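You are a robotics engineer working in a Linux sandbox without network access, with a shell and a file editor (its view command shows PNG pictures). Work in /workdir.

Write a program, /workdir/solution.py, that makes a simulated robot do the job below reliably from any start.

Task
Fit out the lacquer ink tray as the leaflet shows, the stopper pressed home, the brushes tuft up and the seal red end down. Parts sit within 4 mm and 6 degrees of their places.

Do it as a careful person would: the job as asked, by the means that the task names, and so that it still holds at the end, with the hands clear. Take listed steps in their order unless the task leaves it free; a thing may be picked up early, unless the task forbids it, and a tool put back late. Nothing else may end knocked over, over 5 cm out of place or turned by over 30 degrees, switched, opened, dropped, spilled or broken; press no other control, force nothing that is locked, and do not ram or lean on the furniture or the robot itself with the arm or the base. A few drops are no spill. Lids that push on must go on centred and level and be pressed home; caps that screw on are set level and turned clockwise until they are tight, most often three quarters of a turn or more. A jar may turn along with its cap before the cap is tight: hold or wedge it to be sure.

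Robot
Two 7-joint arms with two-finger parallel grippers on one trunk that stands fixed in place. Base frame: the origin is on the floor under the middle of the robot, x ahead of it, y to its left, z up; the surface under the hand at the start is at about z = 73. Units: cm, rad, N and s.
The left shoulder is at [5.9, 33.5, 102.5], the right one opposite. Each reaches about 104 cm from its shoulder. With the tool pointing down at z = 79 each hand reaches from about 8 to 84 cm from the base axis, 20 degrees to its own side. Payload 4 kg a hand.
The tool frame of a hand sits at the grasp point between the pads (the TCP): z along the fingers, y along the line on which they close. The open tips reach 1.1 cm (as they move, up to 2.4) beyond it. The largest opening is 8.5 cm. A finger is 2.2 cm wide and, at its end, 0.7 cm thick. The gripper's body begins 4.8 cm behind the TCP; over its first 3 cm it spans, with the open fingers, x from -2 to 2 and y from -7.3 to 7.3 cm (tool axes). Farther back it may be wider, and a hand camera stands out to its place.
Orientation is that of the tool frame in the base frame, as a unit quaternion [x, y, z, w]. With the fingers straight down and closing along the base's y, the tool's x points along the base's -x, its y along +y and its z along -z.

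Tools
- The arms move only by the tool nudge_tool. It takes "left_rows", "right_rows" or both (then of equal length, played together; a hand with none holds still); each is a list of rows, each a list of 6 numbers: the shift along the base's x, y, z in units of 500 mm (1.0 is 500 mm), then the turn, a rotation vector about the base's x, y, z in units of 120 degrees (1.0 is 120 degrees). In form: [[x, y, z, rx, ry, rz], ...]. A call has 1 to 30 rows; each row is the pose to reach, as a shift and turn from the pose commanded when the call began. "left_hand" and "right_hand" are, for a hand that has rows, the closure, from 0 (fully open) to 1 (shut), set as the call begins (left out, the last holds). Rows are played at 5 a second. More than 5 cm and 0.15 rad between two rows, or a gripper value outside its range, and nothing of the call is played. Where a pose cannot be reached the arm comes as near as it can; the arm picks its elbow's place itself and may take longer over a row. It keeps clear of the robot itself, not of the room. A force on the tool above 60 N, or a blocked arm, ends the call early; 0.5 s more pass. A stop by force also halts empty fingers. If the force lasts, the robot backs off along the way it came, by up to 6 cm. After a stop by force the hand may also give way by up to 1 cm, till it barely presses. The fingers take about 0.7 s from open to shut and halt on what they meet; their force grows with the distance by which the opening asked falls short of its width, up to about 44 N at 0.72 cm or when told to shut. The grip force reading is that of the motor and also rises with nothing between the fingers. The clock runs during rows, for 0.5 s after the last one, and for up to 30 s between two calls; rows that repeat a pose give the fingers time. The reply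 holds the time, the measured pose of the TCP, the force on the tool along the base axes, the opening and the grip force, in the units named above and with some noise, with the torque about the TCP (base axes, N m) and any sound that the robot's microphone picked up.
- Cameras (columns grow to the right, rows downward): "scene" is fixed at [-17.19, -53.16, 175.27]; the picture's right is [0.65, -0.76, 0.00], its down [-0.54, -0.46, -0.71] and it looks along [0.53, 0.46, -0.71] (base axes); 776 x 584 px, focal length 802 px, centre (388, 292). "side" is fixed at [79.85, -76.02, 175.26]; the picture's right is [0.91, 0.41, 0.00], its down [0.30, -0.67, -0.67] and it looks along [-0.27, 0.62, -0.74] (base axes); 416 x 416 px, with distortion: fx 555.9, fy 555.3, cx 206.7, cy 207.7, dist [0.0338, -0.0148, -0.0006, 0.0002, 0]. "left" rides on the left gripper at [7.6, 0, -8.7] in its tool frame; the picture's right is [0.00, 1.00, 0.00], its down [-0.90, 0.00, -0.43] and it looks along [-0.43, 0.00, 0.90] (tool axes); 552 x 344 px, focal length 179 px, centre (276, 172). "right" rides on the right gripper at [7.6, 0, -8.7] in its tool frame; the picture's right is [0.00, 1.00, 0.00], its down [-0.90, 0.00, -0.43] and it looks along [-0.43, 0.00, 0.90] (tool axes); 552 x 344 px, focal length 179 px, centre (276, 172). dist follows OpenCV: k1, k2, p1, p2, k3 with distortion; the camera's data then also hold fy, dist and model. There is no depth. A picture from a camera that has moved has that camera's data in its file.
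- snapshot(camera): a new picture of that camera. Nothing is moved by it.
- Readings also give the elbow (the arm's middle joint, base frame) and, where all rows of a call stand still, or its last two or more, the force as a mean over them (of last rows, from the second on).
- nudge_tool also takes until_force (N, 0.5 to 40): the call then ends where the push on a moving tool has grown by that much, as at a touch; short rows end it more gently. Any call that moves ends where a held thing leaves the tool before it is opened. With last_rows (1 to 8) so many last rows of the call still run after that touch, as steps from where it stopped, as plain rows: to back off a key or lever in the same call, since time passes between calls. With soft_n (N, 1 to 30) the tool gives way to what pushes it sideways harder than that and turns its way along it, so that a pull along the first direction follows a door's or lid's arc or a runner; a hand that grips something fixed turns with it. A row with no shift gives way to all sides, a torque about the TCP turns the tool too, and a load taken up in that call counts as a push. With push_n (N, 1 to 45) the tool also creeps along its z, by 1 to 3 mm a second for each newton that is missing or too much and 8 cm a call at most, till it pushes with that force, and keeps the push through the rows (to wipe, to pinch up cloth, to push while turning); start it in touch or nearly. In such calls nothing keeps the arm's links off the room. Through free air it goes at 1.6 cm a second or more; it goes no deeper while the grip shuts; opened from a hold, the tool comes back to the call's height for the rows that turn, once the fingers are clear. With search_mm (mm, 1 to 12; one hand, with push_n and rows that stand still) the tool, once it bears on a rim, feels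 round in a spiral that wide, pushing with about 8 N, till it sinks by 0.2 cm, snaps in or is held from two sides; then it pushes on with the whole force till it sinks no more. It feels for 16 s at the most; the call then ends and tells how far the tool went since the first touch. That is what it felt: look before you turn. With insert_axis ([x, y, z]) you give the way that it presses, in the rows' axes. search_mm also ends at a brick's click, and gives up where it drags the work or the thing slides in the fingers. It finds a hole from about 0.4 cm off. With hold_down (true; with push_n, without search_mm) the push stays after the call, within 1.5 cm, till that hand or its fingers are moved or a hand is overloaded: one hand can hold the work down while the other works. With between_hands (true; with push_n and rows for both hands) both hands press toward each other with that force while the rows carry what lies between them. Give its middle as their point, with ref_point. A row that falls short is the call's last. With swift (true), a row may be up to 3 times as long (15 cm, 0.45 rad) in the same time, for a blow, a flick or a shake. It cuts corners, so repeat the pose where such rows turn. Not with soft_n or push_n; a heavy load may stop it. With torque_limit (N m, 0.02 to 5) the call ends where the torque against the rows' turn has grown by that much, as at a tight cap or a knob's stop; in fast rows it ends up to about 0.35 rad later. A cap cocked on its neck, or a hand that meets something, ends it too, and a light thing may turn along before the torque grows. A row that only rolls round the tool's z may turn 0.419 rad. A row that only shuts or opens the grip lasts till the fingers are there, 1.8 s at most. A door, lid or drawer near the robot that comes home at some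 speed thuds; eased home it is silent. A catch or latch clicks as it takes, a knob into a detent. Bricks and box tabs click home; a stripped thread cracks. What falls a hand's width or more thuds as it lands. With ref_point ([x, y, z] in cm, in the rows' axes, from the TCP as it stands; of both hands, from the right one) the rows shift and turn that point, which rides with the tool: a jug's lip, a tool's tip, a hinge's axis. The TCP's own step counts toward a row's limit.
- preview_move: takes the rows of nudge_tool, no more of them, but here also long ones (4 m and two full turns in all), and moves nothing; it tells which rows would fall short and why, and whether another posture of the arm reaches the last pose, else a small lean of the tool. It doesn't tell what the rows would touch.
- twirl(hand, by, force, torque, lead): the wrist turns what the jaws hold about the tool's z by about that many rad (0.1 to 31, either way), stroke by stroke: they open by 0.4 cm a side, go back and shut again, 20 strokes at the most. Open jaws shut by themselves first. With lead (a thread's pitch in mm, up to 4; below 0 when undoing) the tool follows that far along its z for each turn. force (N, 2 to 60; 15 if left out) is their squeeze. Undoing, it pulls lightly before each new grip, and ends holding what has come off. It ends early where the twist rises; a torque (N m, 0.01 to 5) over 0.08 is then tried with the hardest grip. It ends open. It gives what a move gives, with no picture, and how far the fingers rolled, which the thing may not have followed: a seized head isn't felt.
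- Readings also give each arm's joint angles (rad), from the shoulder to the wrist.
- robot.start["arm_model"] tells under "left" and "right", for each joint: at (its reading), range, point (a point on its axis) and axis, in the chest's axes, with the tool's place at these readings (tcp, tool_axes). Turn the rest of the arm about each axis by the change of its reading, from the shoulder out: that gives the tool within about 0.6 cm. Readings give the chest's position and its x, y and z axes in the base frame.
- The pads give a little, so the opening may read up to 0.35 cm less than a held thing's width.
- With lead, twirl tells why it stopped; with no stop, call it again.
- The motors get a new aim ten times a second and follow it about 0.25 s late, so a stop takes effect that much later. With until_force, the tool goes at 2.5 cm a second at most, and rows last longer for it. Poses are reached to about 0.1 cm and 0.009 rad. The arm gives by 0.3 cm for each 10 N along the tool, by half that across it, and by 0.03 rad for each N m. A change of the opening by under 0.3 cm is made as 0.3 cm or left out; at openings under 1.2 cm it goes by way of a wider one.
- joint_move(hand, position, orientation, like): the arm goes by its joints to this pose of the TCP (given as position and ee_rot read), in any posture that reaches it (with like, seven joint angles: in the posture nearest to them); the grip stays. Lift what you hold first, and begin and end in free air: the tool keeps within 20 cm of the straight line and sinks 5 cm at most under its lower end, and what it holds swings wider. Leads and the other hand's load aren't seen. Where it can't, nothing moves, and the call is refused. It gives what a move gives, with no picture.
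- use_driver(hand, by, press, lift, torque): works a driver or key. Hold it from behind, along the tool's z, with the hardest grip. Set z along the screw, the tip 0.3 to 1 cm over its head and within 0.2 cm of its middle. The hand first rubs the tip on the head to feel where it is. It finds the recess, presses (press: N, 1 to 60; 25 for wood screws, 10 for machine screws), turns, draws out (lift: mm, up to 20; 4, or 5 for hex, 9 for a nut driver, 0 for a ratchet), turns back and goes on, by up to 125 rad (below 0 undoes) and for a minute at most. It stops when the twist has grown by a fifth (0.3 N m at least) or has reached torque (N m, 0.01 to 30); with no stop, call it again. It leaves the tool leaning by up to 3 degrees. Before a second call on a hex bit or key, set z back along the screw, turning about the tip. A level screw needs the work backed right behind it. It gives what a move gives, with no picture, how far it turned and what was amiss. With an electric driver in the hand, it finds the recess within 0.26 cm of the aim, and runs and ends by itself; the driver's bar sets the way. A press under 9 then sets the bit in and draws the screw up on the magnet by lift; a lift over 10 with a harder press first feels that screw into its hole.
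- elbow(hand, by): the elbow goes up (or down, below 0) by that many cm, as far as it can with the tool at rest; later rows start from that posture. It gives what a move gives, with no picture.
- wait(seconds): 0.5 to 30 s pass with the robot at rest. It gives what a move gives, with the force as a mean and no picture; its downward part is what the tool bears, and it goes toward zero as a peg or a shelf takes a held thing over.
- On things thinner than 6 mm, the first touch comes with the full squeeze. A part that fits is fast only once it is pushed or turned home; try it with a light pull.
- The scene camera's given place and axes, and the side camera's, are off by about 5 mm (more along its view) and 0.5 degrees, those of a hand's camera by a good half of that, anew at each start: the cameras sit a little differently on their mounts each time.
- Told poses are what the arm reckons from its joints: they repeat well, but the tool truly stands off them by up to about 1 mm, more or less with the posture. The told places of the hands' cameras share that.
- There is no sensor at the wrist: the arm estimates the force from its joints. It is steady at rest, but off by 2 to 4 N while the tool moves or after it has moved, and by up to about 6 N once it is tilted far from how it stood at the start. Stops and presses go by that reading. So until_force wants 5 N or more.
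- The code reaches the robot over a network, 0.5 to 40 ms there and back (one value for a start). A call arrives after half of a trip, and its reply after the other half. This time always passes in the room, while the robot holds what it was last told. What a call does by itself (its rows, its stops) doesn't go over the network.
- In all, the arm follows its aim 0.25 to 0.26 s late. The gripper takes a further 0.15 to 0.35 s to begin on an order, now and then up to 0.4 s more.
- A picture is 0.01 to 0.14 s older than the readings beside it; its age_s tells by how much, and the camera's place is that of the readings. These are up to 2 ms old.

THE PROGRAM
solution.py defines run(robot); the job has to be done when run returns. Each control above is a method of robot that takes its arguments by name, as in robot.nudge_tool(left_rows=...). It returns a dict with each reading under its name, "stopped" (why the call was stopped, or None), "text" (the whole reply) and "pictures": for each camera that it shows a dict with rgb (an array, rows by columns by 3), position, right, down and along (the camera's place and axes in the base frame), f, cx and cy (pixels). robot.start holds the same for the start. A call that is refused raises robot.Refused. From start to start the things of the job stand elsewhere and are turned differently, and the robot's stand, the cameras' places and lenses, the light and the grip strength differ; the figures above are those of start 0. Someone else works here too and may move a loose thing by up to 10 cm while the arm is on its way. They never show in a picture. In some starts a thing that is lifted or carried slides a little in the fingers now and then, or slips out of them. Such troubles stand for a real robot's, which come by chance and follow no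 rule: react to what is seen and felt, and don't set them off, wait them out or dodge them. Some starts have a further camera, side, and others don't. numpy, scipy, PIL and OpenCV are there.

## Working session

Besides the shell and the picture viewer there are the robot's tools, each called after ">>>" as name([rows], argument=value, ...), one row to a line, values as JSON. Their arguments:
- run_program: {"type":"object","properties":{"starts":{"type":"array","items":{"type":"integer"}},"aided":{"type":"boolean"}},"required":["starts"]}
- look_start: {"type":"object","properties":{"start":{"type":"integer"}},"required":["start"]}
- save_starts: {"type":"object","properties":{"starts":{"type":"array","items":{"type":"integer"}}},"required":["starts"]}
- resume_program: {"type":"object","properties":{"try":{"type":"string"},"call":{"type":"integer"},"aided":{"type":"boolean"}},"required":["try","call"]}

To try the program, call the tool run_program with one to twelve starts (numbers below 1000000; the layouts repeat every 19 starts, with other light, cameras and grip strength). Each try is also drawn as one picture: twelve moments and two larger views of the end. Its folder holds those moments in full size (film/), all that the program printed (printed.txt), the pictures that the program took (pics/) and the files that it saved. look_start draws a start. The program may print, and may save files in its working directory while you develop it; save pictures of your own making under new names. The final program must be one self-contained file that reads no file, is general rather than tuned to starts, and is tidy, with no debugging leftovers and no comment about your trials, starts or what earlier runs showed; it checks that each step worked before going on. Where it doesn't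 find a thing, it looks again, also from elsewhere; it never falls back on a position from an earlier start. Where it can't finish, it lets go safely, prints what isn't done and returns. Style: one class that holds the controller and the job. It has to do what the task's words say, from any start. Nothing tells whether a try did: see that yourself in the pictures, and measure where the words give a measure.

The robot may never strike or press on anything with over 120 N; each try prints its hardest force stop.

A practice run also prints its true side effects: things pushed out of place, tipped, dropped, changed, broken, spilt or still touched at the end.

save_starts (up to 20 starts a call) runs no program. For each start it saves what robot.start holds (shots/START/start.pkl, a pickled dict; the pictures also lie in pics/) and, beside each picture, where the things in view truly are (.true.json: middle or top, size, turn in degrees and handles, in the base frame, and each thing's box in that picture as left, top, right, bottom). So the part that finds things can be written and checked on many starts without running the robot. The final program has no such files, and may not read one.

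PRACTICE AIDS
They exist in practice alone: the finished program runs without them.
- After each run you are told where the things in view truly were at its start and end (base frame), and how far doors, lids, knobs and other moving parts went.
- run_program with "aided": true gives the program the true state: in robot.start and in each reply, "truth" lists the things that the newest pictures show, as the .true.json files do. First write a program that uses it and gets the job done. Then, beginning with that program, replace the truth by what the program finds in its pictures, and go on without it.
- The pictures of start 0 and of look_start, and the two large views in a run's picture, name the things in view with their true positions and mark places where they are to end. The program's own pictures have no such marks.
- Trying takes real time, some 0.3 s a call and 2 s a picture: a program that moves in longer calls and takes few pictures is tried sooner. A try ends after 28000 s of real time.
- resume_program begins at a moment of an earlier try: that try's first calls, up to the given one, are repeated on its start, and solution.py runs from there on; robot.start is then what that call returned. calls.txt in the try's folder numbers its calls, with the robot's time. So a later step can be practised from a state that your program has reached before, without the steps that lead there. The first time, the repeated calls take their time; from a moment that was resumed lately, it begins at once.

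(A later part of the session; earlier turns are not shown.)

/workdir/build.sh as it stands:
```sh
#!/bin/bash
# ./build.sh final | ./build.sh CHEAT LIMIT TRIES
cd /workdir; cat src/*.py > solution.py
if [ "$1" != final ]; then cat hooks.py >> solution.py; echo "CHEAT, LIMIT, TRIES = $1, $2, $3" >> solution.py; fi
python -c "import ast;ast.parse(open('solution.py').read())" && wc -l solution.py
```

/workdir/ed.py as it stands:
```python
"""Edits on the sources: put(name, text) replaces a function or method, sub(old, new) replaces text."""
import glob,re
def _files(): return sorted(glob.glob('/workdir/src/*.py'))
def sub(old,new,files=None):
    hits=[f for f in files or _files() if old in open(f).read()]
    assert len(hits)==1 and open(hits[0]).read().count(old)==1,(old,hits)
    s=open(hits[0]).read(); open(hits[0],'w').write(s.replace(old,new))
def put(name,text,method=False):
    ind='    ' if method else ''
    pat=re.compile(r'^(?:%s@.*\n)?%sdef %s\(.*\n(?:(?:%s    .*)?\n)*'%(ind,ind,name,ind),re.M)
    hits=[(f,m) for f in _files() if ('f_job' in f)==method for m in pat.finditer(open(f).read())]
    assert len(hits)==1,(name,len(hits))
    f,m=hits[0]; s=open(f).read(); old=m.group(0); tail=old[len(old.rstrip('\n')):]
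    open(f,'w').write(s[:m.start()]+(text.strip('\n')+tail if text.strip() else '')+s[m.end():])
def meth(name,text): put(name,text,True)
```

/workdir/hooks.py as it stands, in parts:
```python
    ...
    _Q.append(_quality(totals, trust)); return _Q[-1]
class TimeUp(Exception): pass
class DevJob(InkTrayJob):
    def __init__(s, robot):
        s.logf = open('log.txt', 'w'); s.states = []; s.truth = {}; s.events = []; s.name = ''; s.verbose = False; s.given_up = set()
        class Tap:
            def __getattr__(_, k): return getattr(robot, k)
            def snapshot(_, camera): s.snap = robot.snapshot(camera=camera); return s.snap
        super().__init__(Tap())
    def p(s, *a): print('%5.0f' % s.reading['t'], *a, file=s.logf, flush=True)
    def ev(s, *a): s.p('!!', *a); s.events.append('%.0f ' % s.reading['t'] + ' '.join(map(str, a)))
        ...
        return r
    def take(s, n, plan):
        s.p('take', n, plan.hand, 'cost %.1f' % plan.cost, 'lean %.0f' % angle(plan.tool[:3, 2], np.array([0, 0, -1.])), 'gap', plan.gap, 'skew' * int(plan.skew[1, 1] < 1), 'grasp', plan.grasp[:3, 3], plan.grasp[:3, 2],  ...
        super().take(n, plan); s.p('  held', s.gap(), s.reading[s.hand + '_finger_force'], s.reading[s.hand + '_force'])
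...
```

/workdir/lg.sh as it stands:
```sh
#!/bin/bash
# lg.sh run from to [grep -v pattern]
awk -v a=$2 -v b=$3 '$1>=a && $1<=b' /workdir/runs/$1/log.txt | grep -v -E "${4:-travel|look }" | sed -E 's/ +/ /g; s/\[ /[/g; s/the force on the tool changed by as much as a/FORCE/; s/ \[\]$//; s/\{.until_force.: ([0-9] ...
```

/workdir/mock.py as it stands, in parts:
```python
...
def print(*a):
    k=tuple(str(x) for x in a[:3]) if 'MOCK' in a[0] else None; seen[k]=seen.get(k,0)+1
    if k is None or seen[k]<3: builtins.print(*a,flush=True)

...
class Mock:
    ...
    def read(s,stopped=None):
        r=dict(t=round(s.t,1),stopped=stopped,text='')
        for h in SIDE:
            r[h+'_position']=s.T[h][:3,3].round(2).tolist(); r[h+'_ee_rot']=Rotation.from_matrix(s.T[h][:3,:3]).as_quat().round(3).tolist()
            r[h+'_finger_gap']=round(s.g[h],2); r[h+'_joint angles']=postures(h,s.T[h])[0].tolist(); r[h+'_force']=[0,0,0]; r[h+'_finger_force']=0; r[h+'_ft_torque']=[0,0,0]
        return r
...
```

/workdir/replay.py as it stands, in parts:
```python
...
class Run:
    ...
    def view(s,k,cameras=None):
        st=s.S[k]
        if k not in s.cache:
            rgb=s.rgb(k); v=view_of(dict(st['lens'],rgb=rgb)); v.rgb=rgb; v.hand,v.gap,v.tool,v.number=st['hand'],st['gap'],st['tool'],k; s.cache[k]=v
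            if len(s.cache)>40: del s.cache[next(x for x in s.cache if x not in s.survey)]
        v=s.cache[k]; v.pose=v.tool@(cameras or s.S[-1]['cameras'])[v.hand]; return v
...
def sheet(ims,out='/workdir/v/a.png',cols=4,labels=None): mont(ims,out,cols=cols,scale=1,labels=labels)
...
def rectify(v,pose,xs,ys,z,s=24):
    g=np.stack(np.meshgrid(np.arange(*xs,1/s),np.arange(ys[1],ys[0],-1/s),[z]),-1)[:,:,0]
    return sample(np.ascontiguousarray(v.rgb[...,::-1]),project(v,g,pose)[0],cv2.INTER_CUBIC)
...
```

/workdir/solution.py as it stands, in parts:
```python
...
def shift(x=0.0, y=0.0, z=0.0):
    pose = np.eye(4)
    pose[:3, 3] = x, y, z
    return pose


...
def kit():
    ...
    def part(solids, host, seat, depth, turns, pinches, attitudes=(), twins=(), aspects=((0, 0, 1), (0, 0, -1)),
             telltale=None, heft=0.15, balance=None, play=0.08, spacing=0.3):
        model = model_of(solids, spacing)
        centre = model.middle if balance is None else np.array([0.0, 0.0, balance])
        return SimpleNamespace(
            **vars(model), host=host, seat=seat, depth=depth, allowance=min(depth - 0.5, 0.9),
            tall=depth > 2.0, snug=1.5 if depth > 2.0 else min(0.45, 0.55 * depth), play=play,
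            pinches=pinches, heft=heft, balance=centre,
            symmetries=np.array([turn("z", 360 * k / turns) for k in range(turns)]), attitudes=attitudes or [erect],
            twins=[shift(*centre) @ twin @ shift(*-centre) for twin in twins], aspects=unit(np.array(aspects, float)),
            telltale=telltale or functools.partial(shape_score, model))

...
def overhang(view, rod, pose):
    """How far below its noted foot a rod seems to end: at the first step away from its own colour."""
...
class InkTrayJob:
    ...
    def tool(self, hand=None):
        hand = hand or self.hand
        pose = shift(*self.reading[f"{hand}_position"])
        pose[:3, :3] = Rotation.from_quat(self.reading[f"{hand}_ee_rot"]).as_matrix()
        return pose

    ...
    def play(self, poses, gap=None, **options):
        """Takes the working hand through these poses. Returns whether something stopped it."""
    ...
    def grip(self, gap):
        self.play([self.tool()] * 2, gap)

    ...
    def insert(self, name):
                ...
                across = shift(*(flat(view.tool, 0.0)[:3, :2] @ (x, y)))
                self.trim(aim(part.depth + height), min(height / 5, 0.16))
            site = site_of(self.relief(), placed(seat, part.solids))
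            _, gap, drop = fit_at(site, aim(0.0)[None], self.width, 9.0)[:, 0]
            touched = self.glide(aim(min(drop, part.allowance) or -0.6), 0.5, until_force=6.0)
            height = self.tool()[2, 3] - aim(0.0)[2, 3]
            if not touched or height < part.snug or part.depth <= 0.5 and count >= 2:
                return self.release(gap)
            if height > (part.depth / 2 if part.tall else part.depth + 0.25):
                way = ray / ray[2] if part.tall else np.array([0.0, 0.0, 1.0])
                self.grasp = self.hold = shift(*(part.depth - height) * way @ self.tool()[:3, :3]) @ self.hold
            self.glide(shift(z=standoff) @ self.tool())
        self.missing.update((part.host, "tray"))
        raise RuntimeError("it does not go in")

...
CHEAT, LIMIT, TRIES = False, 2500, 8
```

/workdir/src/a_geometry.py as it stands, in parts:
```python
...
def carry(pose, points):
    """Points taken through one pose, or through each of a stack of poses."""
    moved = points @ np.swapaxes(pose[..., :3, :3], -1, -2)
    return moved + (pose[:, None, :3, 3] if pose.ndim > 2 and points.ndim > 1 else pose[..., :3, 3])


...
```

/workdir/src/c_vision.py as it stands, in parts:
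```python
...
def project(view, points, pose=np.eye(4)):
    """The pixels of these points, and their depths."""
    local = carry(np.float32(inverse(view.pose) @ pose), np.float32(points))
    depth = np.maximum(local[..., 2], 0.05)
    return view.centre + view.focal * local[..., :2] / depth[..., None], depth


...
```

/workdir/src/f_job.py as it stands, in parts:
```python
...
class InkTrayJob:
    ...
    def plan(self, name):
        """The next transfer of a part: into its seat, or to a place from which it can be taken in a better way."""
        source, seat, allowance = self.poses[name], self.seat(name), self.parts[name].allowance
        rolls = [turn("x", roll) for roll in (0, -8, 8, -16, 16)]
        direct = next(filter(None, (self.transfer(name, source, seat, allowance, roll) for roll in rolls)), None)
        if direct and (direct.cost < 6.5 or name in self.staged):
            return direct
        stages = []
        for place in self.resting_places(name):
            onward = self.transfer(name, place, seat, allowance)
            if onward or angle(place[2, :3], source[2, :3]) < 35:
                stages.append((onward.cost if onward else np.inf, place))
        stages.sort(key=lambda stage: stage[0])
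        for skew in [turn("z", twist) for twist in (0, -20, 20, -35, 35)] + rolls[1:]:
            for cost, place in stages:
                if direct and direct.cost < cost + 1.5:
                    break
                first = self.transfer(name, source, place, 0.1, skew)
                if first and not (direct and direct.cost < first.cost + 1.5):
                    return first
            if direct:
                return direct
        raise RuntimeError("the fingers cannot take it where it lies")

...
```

View /workdir/v/a.png

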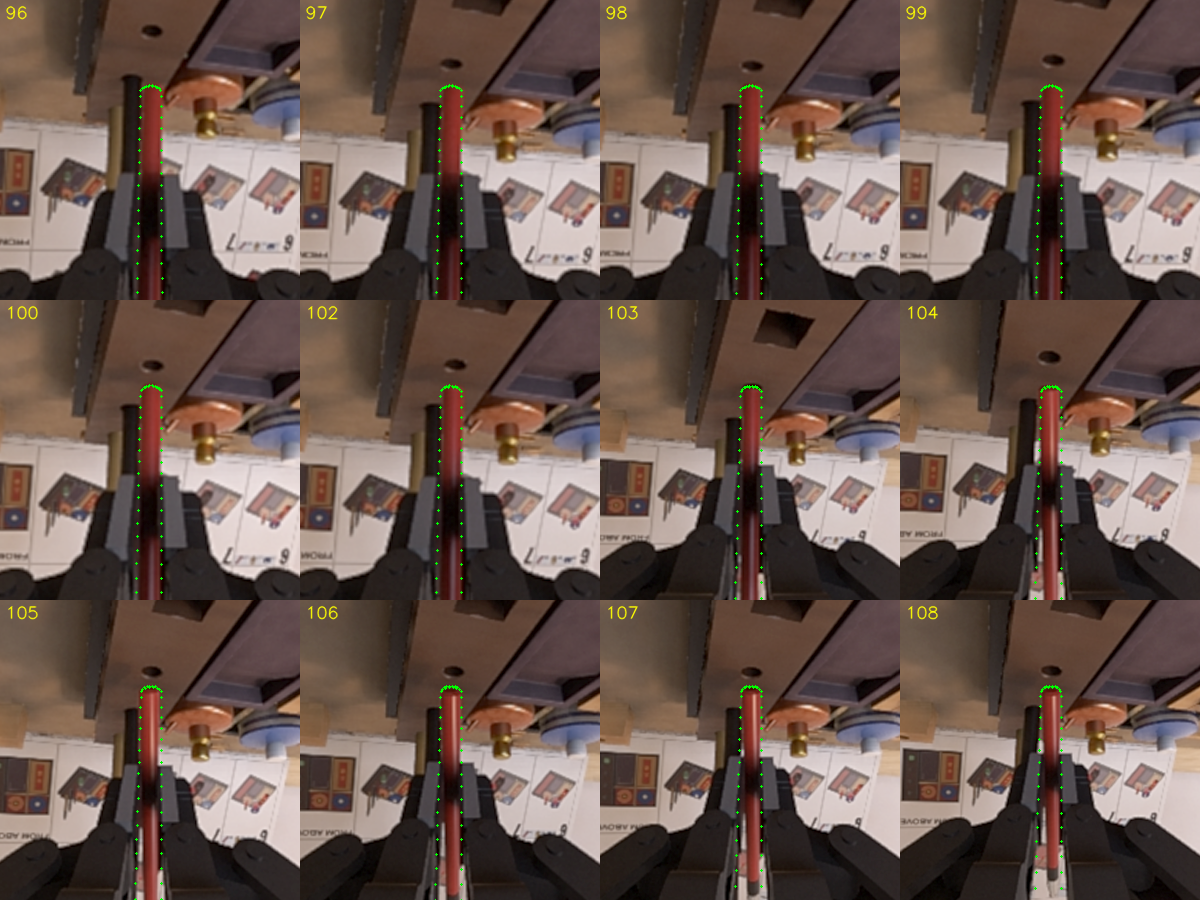

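```bash
cd /workdir; for f in runs/01[5-9]*/log.txt runs/02*/log.txt; do awk -v f=$(basename $(dirname $f)) '/ take /{tk=$3" "$4} /nudge . .*until_force.: 8/{match($0,/\[[^]]*\]/); p=substr($0,RSTART,RLENGTH); t0=$1} /held thing left|left the tool/{match($0,/\[[^]]*\]/); printf "%s %s dt=%d from %s at %s\n", f, tk, $1-t0, p, substr($0,RSTART,RLENGTH)}' $f; done | sed -E 's/ +/ /g'; ls -d runs/01[5-9]* runs/02* | wc -l
```

```text
015_start27 short divider dt=3 from [75.03 -8.29 76.57] at [74.96 -8.32 78.12]
015_start27 lid right dt=4 from [ 54.8 -29.8 77.88] at [ 54.83 -29.87 82.69]
015_start40 stopper left dt=6 from [62.57 32.86 76.54] at [58.07 30.76 79.08]
015_start40 stopper left dt=6 from [59.81 30.81 76.65] at [55.72 29.24 79.08]
015_start41 inkstone right dt=4 from [43.14 3.44 77.28] at [43.18 3.48 80.52]
015_start41 inkstone right dt=5 from [43.14 3.44 77.28] at [43.19 3.48 80.88]
015_start41 stopper right dt=4 from [45.77 5.55 76.26] at [45.8 5.61 77.65]
016_start37 stopper left dt=3 from [43.81 12.46 76.23] at [43.76 12.46 77.77]
016_start40 stopper left dt=9 from [62.62 32.86 76.51] at [50.49 27.34 78.45]
016_start53 long divider dt=6 from [73.99 7.34 76.64] at [66.68 8.3 79.91]
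018_start53 ink stick dt=3 from [54.37 29.13 76.99] at [54.39 29.11 78.56]
019_start57 long divider dt=5 from [68.97 6.75 76.83] at [65.49 7.32 80.11]
019_start61 ink stick dt=5 from [53.82 12.66 77.25] at [44.67 4.14 81.97]
019_start71 stopper left dt=2 from [67.41 33.4 76. ] at [67.68 33.18 76.87]
019_start73 lid right dt=5 from [ 53.79 -27.75 77.88] at [ 53.83 -27.82 85.28]
019_start73 stopper left dt=6 from [54.85 13.89 76.59] at [50.55 23.16 78.68]
019_start74 pot right dt=3 from [ 32.61 -39.23 77.26] at [ 32.53 -39.25 78.83]
019_start75 pot right dt=5 from [ 52.88 -27.01 77.67] at [ 53.06 -26.86 80.9 ]
019_start75 lid right dt=6 from [ 62. -26.71 77.91] at [ 61.98 -13.97 82.59]
020_start73 red brush dt=7 from [ 65.3 -27.58 81.89] at [ 51.69 -16.67 93.72]
020_start74 seal right dt=8 from [ 44.88 -49.58 78.43] at [ 40.63 -23.46 92.32]
021_start101 pot right dt=5 from [ 40.64 -24.69 77.59] at [ 40.73 -24.39 80.38]
021_start102 red brush dt=5 from [ 74.36 -37.53 81.98] at [ 65.3 -24.72 92.51]
021_start104 inkstone right dt=6 from [40.03 13.23 77.34] at [43.43 5.59 81. ]
021_start104 pot right dt=4 from [ 70.82 -35.32 77.81] at [ 70.8 -35.25 79.29]
41
```

```bash
cd /workdir; cat > t_tmp.py <<'E'
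from replay import *
r=Run('020_start73')
ims=[]
for k in range(86,len(r.S)):
    v=r.view(k); B=r.S[k]['board']
    c=carry(B,np.array([23,14,3.2])); p,d=project(v,c[None])
    if 100<p[0,0]<450 and 30<p[0,1]<200 and d[0]<26:
        ims.append((d[0],k,rectify(v,B,(14,32),(11.5,16.5),3.2,40)))
ims.sort(key=lambda x:x[0]); print([(round(a,1),b) for a,b,_ in ims])
sheet([x[2] for x in ims[:3]],cols=1)
E
./py t_tmp.py
```

```text
[(np.float32(21.3), 87), (np.float32(22.7), 86), (np.float32(23.6), 107), (np.float32(24.7), 101), (np.float32(25.6), 108), (np.float32(26.0), 100)]
```

View /workdir/v/a.png

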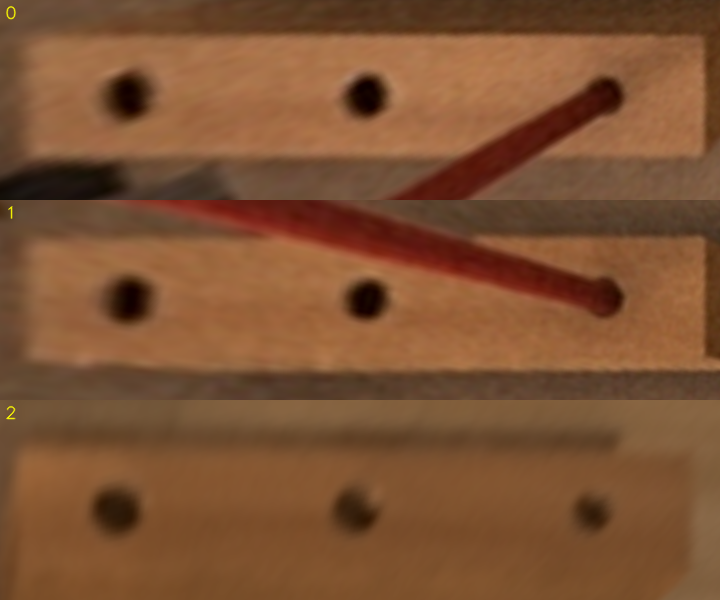

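```bash
cd /workdir; for f in runs/01[5-9]*/log.txt runs/02*/log.txt; do awk -v f=$(basename $(dirname $f)) '/ take /{if(s!="")print f,tk,s; s=""; tk=$3" "$4; tall=($4=="brush"||$3=="seal")} /sunk to/&&tall{gsub(/[][]/," "); s=s" "$NF} END{if(s!="")print f,tk,s}' $f; done | awk '{ if (NF>4 || $4>0.5) print}' | cut -c1-150; echo; for f in runs/01[5-9]*/log.txt runs/02*/log.txt; do awk '/ take /{tall=($4=="brush"||$3=="seal")} /sunk to/&&tall{n++} END{print n}' $f; done | paste -sd+ | sed 's/++*/+/g; s/^+//; s/+$//' | bc; grep -h -E "slid (.* brush|seal)" runs/01[89]*/events.txt runs/02*/events.txt | tr -d '[]' | awk '{z=$(NF-1); if (z>0.3||z<-0.3) print}'
```

```text
015_start35 black brush  2.71 2.67 2.53 0.12
015_start38 bamboo brush  2.46 0.05
015_start38 black brush  2.29 2.66 2.72 2.72 2.7 2.71 2.71 2.74 2.7 2.71 2.73 2.72
015_start38 red brush  2.6 2.6 -0.1
015_start40 black brush  2.46 2.7 2.64 2.87 2.71 0.01
015_start41 bamboo brush  2.47 -0.02
015_start41 seal right  2.8 2.76 0.04
015_start44 seal right  2.53 0.12
015_start44 black brush  2.51 -0.07
016_start37 black brush  2.42 0.95
016_start37 black brush  2.2 2.77 2.67 2.71 2.71 2.69 2.72 2.74 2.7 2.77 2.69 2.73
016_start38 black brush  2.17 0.82
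016_start40 bamboo brush  2.32 2.69 -0.
016_start45 bamboo brush  2.57 0.85
016_start49 bamboo brush  2.48 2.77 2.68 0.04
016_start51 red brush  2.48 0.
018_start53 bamboo brush  2.66 -0.03
018_start58 bamboo brush  2.66 -0.05
019_start59 seal right  2.53 0.13
019_start61 seal right  2.54 2.7 2.69 2.73 2.7 2.71 2.68 2.71 2.73 2.68 2.73 2.68
019_start69 black brush  2.63 0.31
019_start69 red brush  2.61 -0.01
019_start74 seal right  2.58 2.71 2.68 2.72 2.67 2.7 2.62 2.77 2.67 2.68 2.72 2.68
020_start74 bamboo brush  2.57 -0.05
020_start84 bamboo brush  2.48 0.18
020_start84 red brush  2.66 -0.03
021_start100 black brush  2.81 0.27
021_start100 seal right  2.63 2.69 2.84 0.06
021_start102 red brush  2.53 2.81 2.58 2.62 2.7 1.74 2.6 2.62 2.49 2.3 2.41 2.85
021_start102 black brush  0.92
021_start102 black brush  2.6 2.76 2.72 2.77 2.71 2.75 1.6 2.96 3.37 2.64 2.61 2.64
021_start103 black brush  2.61 -0.03

1645 slid black brush -0.46  0.03  0.37 -0.0
1681 slid black brush -1.15  0.04  1.17 -0.0
1690 slid black brush  0.51 -0.02 -0.51 0.0
1694 slid black brush  0.67 -0.06 -0.67 -0.0bash: bc: command not found
```

```bash
cd /workdir; python - <<'E'
from ed import *
put('footed','''
def capped(ray):
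    """The ray scaled so that the greater of its rise and its run is 1."""
    return ray / max(ray[2], np.hypot(*ray[:2]))


def footed(view, rod, pose, touched):
    """The pose of a held, upright rod with its foot where the view shows it.

    A foot that shows far too low has slid down the pads. Otherwise it is mostly nearer or farther than noted,
    all the more once a touch has told its height.
    """
    reach = overhang(view, rod, pose)
    share = 1.0 if touched else 0.85 * (reach < 0.55)
    return shift(*reach * (share * capped((view.pose - pose)[:3, 3]) - (0, 0, 1))) @ pose
''')
sub("snug=1.5 if depth > 2.0","snug=depth - 0.65 if depth > 2.0")
sub("""            if height > (part.depth / 2 if part.tall else part.depth + 0.25):
                way = ray / ray[2] if part.tall else np.array([0.0, 0.0, 1.0])
""","""            if part.tall or height > part.depth + 0.25:
                way = capped(ray) if part.tall else np.array([0.0, 0.0, 1.0])
""")
s=open('hooks.py').read()
s=s.replace("""    def take(s, n, plan):
""","""    def play(s, poses, gap=None, **o):
        if s.held and s.fuse is not None and 'until_force' not in o and gap is None:
            if s.fuse < len(poses):
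                k, n = s.fuse, s.held; s.fuse = None; DROPS.remove(n)
                if k: super().play(poses[:k])
                s.ev('DROP', n, s.tool()[:3, 3]); s.held = None; s.missing.add(n)
                super().play((list(poses[k:]) + [poses[-1]] * 3)[:3], s.width + 2.0); s.grip(0.0)
                raise RuntimeError('dropped on purpose')
            s.fuse -= len(poses)
        return super().play(poses, gap, **o)
    def release(s, gap): s.fuse = None; super().release(gap)
    def take(s, n, plan):
        s.fuse = int(s.rng.integers(3, 26)) if n in DROPS else None
""")
s=s.replace("s.logf = open('log.txt', 'w');","s.logf = open('log.txt', 'w'); s.fuse = None; s.rng = np.random.default_rng(int(abs(robot.start['left_position'][0] * 1000)));")
s=s.replace("class TimeUp(Exception): pass","class TimeUp(Exception): pass\nDROPS = []")
open('hooks.py','w').write(s)
s=open('build.sh').read()
s=s.replace('''echo "CHEAT, LIMIT, TRIES = $1, $2, $3" >> solution.py;''','''echo "CHEAT, LIMIT, TRIES = $1, $2, $3" >> solution.py; echo "$4" >> solution.py;''')
open('build.sh','w').write(s)
E
./build.sh False 4000 6 "DROPS = list(dict.fromkeys(STEPS))"; tail -3 solution.py
```

```text
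2144 solution.py
        pickle.dump(job.states, open('states.pkl', 'wb')); open('events.txt', 'w').write('\n'.join(job.events) + '\n'); print(len(job.events), 'events, t', job.reading['t'], 'cpu', round(time.process_time()))
CHEAT, LIMIT, TRIES = False, 4000, 6
DROPS = list(dict.fromkeys(STEPS))
```

>>> run_program(starts=[106,107,108,109], aided=true)

```text
start 106: the program ran to its end; ended at 1117 s after 601 calls; force stops 0; side effects: none; picture: runs/022_start106/film.png
truly, at the start (base frame, cm): short divider middle [55.0, -3.0, 74.6], turned -90.0 degrees; long divider middle [59.0, -3.0, 74.6], turned -90.0 degrees; purple inkstone middle [37.5, 13.5, 75.1], turned -90.0 degrees; ink stick rest middle [38.9, 25.9, 75.1], turned -48.0 degrees; vermilion ink stick middle [51.5, 18.2, 74.6], turned 93.0 degrees; copper water dropper middle [57.9, 28.6, 75.6], turned 98.0 degrees; seal paste pot middle [36.0, -24.7, 75.1], turned 83.0 degrees; blue porcelain lid middle [45.4, -28.0, 75.2], turned 136.0 degrees; walnut brush stand middle [40.0, -18.0, 75.7], turned -90.0 degrees; bamboo writing brush middle [55.0, -20.0, 83.8], turned -90.0 degrees; black writing brush middle [55.0, -26.0, 83.0], turned -90.0 degrees; red writing brush middle [55.0, -32.0, 82.1], turned -90.0 degrees; green stone seal middle [29.1, -32.8, 77.0], turned 79.0 degrees; brass stopper middle [60.5, 13.7, 74.6], turned 5.0 degrees; lacquer ink tray middle [41.0, -3.0, 74.9], turned -90.0 degrees; ink kit board middle [45.0, -3.0, 75.0], turned -90.0 degrees
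truly, at the end (base frame, cm): short divider middle [43.5, -0.6, 75.2], turned -90.0 degrees; long divider middle [41.0, -0.7, 75.2], turned 0.0 degrees; purple inkstone middle [37.7, -3.9, 75.7], turned -90.0 degrees; ink stick rest middle [37.8, 2.5, 75.7], turned -91.0 degrees; vermilion ink stick middle [37.9, 2.5, 77.1], turned -90.0 degrees; copper water dropper middle [46.7, -4.0, 76.2], turned -91.0 degrees; seal paste pot middle [46.9, 2.6, 75.7], turned 98.0 degrees; blue porcelain lid middle [46.9, 2.5, 77.7], turned 119.0 degrees; walnut brush stand middle [40.9, -9.5, 76.3], turned -89.0 degrees; bamboo writing brush middle [47.2, -9.4, 84.9], turned -76.0 degrees; black writing brush middle [43.0, -9.4, 84.1], turned 35.0 degrees; red writing brush middle [38.8, -9.5, 83.2], turned 140.0 degrees; green stone seal middle [34.6, -9.6, 78.5], turned 1.0 degrees; brass stopper middle [46.7, -3.8, 78.4], turned -161.0 degrees; striped cloth middle [46.5, 46.3, 75.7], its own corners [[56.4, 51.1, 74.8], [59.6, 46.6, 74.4], [37.5, 34.5, 73.0], [36.9, 51.4, 73.0]], 29% lying open; cloth box middle [40.0, 81.5, 75.5], turned -90.0 degrees
The ink tray is fitted out.
38 events, t 1116.5 cpu 216

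start 107: the program ran to its end; ended at 2549 s after 1244 calls; force stops 0; side effects: none; picture: runs/022_start107/film.png
truly, at the start (base frame, cm): short divider middle [64.7, -22.3, 74.6], turned -98.0 degrees; long divider middle [64.0, 2.0, 74.6], turned -90.0 degrees; purple inkstone middle [35.6, 21.9, 75.1], turned 95.0 degrees; ink stick rest middle [41.0, 32.8, 75.1], turned -66.0 degrees; vermilion ink stick middle [52.5, 19.9, 74.6], turned -19.0 degrees; copper water dropper middle [45.6, 16.2, 75.6], turned -9.0 degrees; seal paste pot middle [38.5, -24.9, 75.1], turned 150.0 degrees; blue porcelain lid middle [47.0, -30.1, 75.2], turned -178.0 degrees; walnut brush stand middle [43.1, -12.0, 75.7], turned -80.0 degrees; bamboo writing brush middle [60.0, -15.0, 83.8], turned -90.0 degrees; black writing brush middle [60.0, -21.0, 83.0], turned -90.0 degrees; red writing brush middle [60.0, -27.0, 82.1], turned -90.0 degrees; green stone seal middle [64.4, -10.0, 77.0], turned -82.0 degrees; brass stopper middle [57.7, 17.0, 74.6], turned -170.0 degrees; lacquer ink tray middle [46.0, 2.0, 74.9], turned -90.0 degrees; ink kit board middle [50.0, 2.0, 75.0], turned -90.0 degrees
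truly, at the end (base frame, cm): short divider middle [56.3, -22.7, 74.2], turned -91.0 degrees; long divider middle [46.1, 4.4, 75.2], turned 0.0 degrees; purple inkstone middle [42.8, 1.1, 75.7], turned -90.0 degrees; ink stick rest middle [42.9, 7.5, 75.7], turned -90.0 degrees; vermilion ink stick middle [43.0, 7.4, 77.1], turned -90.0 degrees; copper water dropper middle [51.6, 1.2, 76.2], turned -91.0 degrees; seal paste pot middle [51.7, 7.6, 75.7], turned -46.0 degrees; blue porcelain lid middle [51.7, 7.6, 77.7], turned -171.0 degrees; walnut brush stand middle [46.0, -4.5, 76.3], turned -89.0 degrees; bamboo writing brush middle [57.1, 56.4, 73.8], turned -30.0 degrees; black writing brush middle [63.3, -28.8, 74.4], turned -179.0 degrees; red writing brush middle [16.1, -8.6, 5.0], turned -8.0 degrees; green stone seal middle [39.7, -4.6, 78.5], turned -89.0 degrees; brass stopper middle [51.6, 1.3, 78.4], turned -90.0 degrees; striped cloth middle [51.9, 51.3, 74.9], its own corners [[61.6, 56.7, 74.4], [63.7, 52.2, 74.6], [43.5, 39.2, 73.0], [41.7, 55.0, 73.0]], 29% lying open
Not done: short divider, bamboo brush, black brush, red brush
107 events, t 2549.4 cpu 527

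start 108: the program ran to its end; ended at 1255 s after 657 calls; force stops 0; side effects: none; picture: runs/022_start108/film.png
truly, at the start (base frame, cm): short divider middle [70.0, -3.0, 74.6], turned -90.0 degrees; long divider middle [74.0, -3.0, 74.6], turned -90.0 degrees; purple inkstone middle [47.1, 14.7, 75.1], turned 93.0 degrees; ink stick rest middle [50.1, 23.9, 75.1], turned 78.0 degrees; vermilion ink stick middle [68.7, 15.5, 75.2], turned 64.0 degrees; copper water dropper middle [62.7, 27.9, 75.6], turned -110.0 degrees; seal paste pot middle [63.9, -36.8, 74.9], turned 171.0 degrees; blue porcelain lid middle [44.5, -27.8, 75.2], turned -81.0 degrees; walnut brush stand middle [49.6, -17.0, 75.7], turned 94.0 degrees; bamboo writing brush middle [70.0, -20.0, 83.8], turned -90.0 degrees; black writing brush middle [70.0, -26.0, 83.0], turned -90.0 degrees; red writing brush middle [70.0, -32.0, 82.1], turned -90.0 degrees; green stone seal middle [62.4, -16.0, 77.0], turned -80.0 degrees; brass stopper middle [79.2, 29.6, 73.7], turned -55.0 degrees; lacquer ink tray middle [56.0, -3.0, 74.9], turned -90.0 degrees; ink kit board middle [60.0, -3.0, 75.0], turned -90.0 degrees
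truly, at the end (base frame, cm): short divider middle [58.6, -0.6, 75.2], turned -90.0 degrees; long divider middle [56.1, -0.6, 75.2], turned 0.0 degrees; purple inkstone middle [52.8, -3.7, 75.7], turned -90.0 degrees; ink stick rest middle [53.0, 2.6, 75.7], turned 90.0 degrees; vermilion ink stick middle [53.0, 2.6, 77.1], turned -90.0 degrees; copper water dropper middle [61.7, -3.9, 76.2], turned -91.0 degrees; seal paste pot middle [61.8, 2.5, 75.7], turned -158.0 degrees; blue porcelain lid middle [61.7, 2.5, 77.7], turned -117.0 degrees; walnut brush stand middle [55.9, -9.5, 76.3], turned -90.0 degrees; bamboo writing brush middle [62.2, -9.5, 84.9], turned -75.0 degrees; black writing brush middle [58.0, -9.5, 84.1], turned -21.0 degrees; red writing brush middle [53.8, -9.5, 83.2], turned -152.0 degrees; green stone seal middle [49.6, -9.5, 78.5], turned 0.0 degrees; brass stopper middle [61.7, -3.7, 78.4], turned -144.0 degrees; striped cloth middle [61.5, 46.3, 75.7], its own corners [[71.4, 51.1, 74.8], [74.6, 46.6, 74.4], [52.5, 34.5, 73.0], [51.9, 51.4, 73.0]], 29% lying open; cloth box middle [55.0, 81.5, 75.5], turned -90.0 degrees
The ink tray is fitted out.
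58 events, t 1254.8 cpu 219

start 109: the program ran to its end; ended at 1676 s after 870 calls; force stops 0; side effects: none; picture: runs/022_start109/film.png
truly, at the start (base frame, cm): short divider middle [60.0, 2.0, 74.6], turned -90.0 degrees; long divider middle [64.0, 2.0, 74.6], turned -90.0 degrees; purple inkstone middle [42.5, 18.5, 75.1], turned -90.0 degrees; ink stick rest middle [42.5, 28.0, 75.1], turned -90.0 degrees; vermilion ink stick middle [31.4, 29.0, 74.1], turned -7.0 degrees; copper water dropper middle [56.2, 23.4, 75.6], turned 54.0 degrees; seal paste pot middle [37.6, -32.4, 74.8], turned -101.0 degrees; blue porcelain lid middle [49.3, -29.8, 75.2], turned -169.0 degrees; walnut brush stand middle [42.3, -19.7, 75.7], turned -120.0 degrees; bamboo writing brush middle [60.0, -15.0, 83.8], turned -90.0 degrees; black writing brush middle [60.0, -21.0, 83.0], turned -90.0 degrees; red writing brush middle [60.0, -27.0, 82.1], turned -90.0 degrees; green stone seal middle [64.2, -27.7, 77.0], turned 158.0 degrees; brass stopper middle [66.8, 33.7, 73.9], turned 9.0 degrees; lacquer ink tray middle [46.0, 2.0, 74.9], turned -90.0 degrees; ink kit board middle [50.0, 2.0, 75.0], turned -90.0 degrees
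truly, at the end (base frame, cm): short divider middle [48.6, 4.4, 75.2], turned -90.0 degrees; long divider middle [46.0, 4.4, 75.2], turned 0.0 degrees; purple inkstone middle [42.8, 1.2, 75.7], turned -90.0 degrees; ink stick rest middle [42.9, 7.5, 75.7], turned -91.0 degrees; vermilion ink stick middle [42.8, 7.6, 77.1], turned -90.0 degrees; copper water dropper middle [51.8, 1.1, 76.2], turned -90.0 degrees; seal paste pot middle [51.7, 7.5, 75.7], turned -14.0 degrees; blue porcelain lid middle [51.7, 7.5, 77.7], turned -104.0 degrees; walnut brush stand middle [46.0, -4.4, 76.3], turned -90.0 degrees; bamboo writing brush middle [52.4, -4.4, 84.9], turned -75.0 degrees; black writing brush middle [48.2, -4.4, 84.1], turned 4.0 degrees; red writing brush middle [43.9, -4.5, 83.2], turned -86.0 degrees; green stone seal middle [39.7, -4.5, 78.5], turned -90.0 degrees; brass stopper middle [68.5, 46.3, 73.7], turned -140.0 degrees; striped cloth middle [51.5, 51.3, 75.7], its own corners [[61.4, 56.1, 74.8], [64.6, 51.6, 74.4], [42.5, 39.5, 73.0], [41.9, 56.4, 73.0]], 29% lying open
Not done: stopper
58 events, t 1675.6 cpu 307
```

```bash
cd /workdir; for s in 106 107 108 109; do echo == $s; grep -v -E "slid|no sweep|sound|search .* 0$" runs/022_start$s/events.txt | sed -E 's/ +/ /g; s/the fingers cannot take it where it lies/NOTAKE/; s/(DROP [a-z ]*)\[.*/\1/' | grep -v "on purpose" | cut -c1-70 | paste -sd'|'; done
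```

```text
== 106
128 search long divider 1|191 DROP long divider |287 DROP rest |390 DROP dropper |496 set down stopper|500 DROP stopper |538 set down stopper|627 DROP ink stick |719 DROP bamboo brush |802 DROP black brush |943 DROP red brush |1032 DROP seal 
== 107
93 set down short divider|97 DROP short divider |135 FAIL short divider NOTAKE|162 FAIL short divider NOTAKE|186 FAIL short divider NOTAKE|212 FAIL short divider NOTAKE|237 FAIL short divider NOTAKE|253 GAVE UP short divider|272 DROP long divider |314 pass long divider|387 DROP inkstone |410 twin wrong inkstone False 180|465 DROP rest |537 DROP pot |616 DROP dropper |662 DROP lid |732 set down stopper|736 DROP stopper |769 set down stopper|817 probes stopper 3|877 DROP ink stick |962 DROP bamboo brush |1013 search bamboo brush 1|1044 search bamboo brush 2|1081 FAIL bamboo brush the bamboo brush is not to be found|1103 search bamboo brush 1|1139 search bamboo brush 2|1176 FAIL bamboo brush the bamboo brush is not to be found|1232 search bamboo brush 1|1262 search bamboo brush 2|1300 FAIL bamboo brush the bamboo brush is not to be found|1357 search bamboo brush 1|1387 search bamboo brush 2|1424 FAIL bamboo brush the bamboo brush is not to be found|1480 search bamboo brush 1|1511 search bamboo brush 2|1548 FAIL bamboo brush the bamboo brush is not to be found|1552 GAVE UP bamboo brush|1582 DROP black brush |1602 FAIL black brush NOTAKE|1626 FAIL black brush NOTAKE|1651 FAIL black brush NOTAKE|1670 FAIL black brush NOTAKE|1690 FAIL black brush NOTAKE|1706 GAVE UP black brush|1732 DROP red brush |1789 search red brush 1|1820 search red brush 2|1865 FAIL red brush the red brush is not to be found|1901 search red brush 1|1935 search red brush 2|1981 FAIL red brush the red brush is not to be found|2035 search red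 brush 1|2071 search red brush 2|2188 search red brush 1|2219 search red brush 2|2266 FAIL red brush the red brush is not to be found|2302 search red brush 1|2340 FAIL red brush NOTAKE|2404 FAIL red brush NOTAKE|2414 GAVE UP red brush|2440 DROP seal |2498 unseated seal
== 108
128 DROP long divider |170 pass long divider|206 probes long divider 2|232 DROP inkstone |324 DROP rest |369 DROP pot |459 DROP dropper |528 DROP lid |596 set down stopper|598 DROP stopper |645 set down stopper|735 DROP ink stick |804 DROP stand |936 DROP black brush |976 set down black brush|1051 DROP red brush |1129 probes red brush 4|1160 DROP seal |1208 probes seal 2
== 109
197 FAIL rest it slipped from the fingers|244 DROP pot |321 DROP dropper |399 DROP lid |475 set down stopper|478 FAIL stopper it slipped from the fingers|515 search stopper 1|545 search stopper 2|592 FAIL stopper NOTAKE|662 search stopper 1|694 search stopper 2|743 FAIL stopper the stopper is not to be found|793 search stopper 1|824 search stopper 2|872 FAIL stopper NOTAKE|948 search stopper 1|979 search stopper 2|1015 FAIL stopper the stopper is not to be found|1064 search stopper 1|1095 search stopper 2|1132 FAIL stopper the stopper is not to be found|1136 GAVE UP stopper|1176 set down ink stick|1177 DROP ink stick |1227 set down ink stick|1376 DROP black brush |1443 probes black brush 2|1468 DROP red brush |1592 DROP seal 
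```

```bash
cd /workdir; W=140 ./lg.sh 022_start109 470 600 "trim|travel|look|resolve|from"; W=140 ./lg.sh 022_start107 950 970 "trim|look|resolve|from";  W=140 ./lg.sh 022_start107 1725 1740 "trim|look|resolve|from"
```

```text
 473 nudge l u8 [68.07 32.76 75.66] F [-0.8, 0.7, -0.3] gap 1.99 0.0
 475 held 1.32 44.5 [-2.0, 0.8, -3.3]
 475 !! set down stopper
 478 nudge l {} [58.15 29.67 78.84] F [-0.9, 2.0, 0.7] gap 0.0 34.8 the held thing left the tool; the commanded p
 479 === attempt stopper
 479 !! search stopper 0
 487 find stopper 2 q 0.00 m 0 err [-25.93 -29.15 1.39] yaw 0.0 tilt 180.0/94
 515 find stopper 10 q 0.05 m 0 err [-4.45 -74.65 1.39] yaw 0.0 tilt 180.0/94
 515 !! search stopper 1
 545 find stopper 9 q 0.00 m 0 err [-24.13 -43.68 1.54] yaw 0.0 tilt 94.0/94
 545 !! search stopper 2
 582 find stopper 9 q 0.31 m 1 err [-4.19 -74.94 1.39] yaw 0.0 tilt 0.0/94
 592 track stopper True [0.34 0.26 0.26 0.47 0.47 0.26] err [-5.32 -73.37 2.92] yaw 0.0 tilt 19.0/94
 592 !! FAIL stopper the fingers cannot take it where it lies
 951 travel l [57.97 -15.23 93.62] [0.62 0.17 -0.77] miss [0.03 0.04 -0.05] [2. -0. -2.] q [0.93 0.92 -0.21 1.01 0.92 1.18 1.48] [0.93 1.19 
 951 track bamboo brush True [0.67 0.7 0.67 0.7 0.7 ] err [-0.08 -0.03 0.01] yaw 0.0 tilt 0.2/0
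 955 travel l [59.24 -14.85 87.77] [0.48 -0.13 -0.87] miss [-0.03 -0. 0.01] [4. 2. 3.] q [0.64 0.88 -0.42 1.26 0.92 0.78 1.97] [0.94 0.8 1.9
 955 track bamboo brush True [0.77 0.76 0.78 0.76 0.76] err [-0.06 -0.03 0.01] yaw 0.0 tilt 0.0/0
 955 take bamboo brush left cost 1.8 lean 30 gap 2.8 grasp [-0.7 0. 10.5] [0.5 0. -0.87] err [-0.06 -0.03 0.01] yaw 0.0 tilt 0.0/0
 959 nudge l u8 [59.24 -14.8 84.78] F [-2.6, 1.5, 0.0] gap 2.81 0.1
 962 !! DROP bamboo brush [59.33 -14.83 86.12]
 964 !! FAIL bamboo brush dropped on purpose
 966 === attempt bamboo brush
 966 !! search bamboo brush 0
 1726 nudge r u8 [59.69 -26.48 81.93] F [-0.2, 0.8, 1.2] gap 2.4 0.0
 1729 held 0.76 42.6 [-1.8, 1.1, 1.2]
 1732 !! DROP red brush [45.33 -6.42 87.66]
 1735 !! FAIL red brush dropped on purpose
 1736 === attempt red brush
 1736 !! search red brush 0
 1739 nudge r {} [40.2 -6.72 90.7 ] F [0.9, 2.5, 2.2] gap 5.04 0.0 [('heard', 'thud, thud')]
 1739 !! sound thud, thud
 1739 travel r [40.29 -6.69 90.74] [0.34 0. -0.94] miss [0.09 0.03 0.04] [-2. -3. -2.] q [0.41 0.38 -0.54 2.03 0.76 0.7 1.67] [0.91 0.8 1.53
```

```bash
cd /workdir; ls runs/022_start107/film | tail -5; python - <<'E'
import cv2,glob,numpy as np
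a=cv2.imread(glob.glob('/workdir/runs/022_start109/pics/000_scene.png')[0]); f=sorted(glob.glob('/workdir/runs/022_start107/film/*.png')); b=cv2.imread(f[-2]); print(f[-3:],b.shape)
b=cv2.resize(b,(int(b.shape[1]*584/b.shape[0]),584))
cv2.imwrite('/workdir/v/a.png',np.hstack([a,b]))
E
```

```text
07_1176s.png
08_1452s.png
09_1797s.png
10_2101s.png
11_2549s.png
['/workdir/runs/022_start107/film/09_1797s.png', '/workdir/runs/022_start107/film/10_2101s.png', '/workdir/runs/022_start107/film/11_2549s.png'] (400, 640, 3)
```

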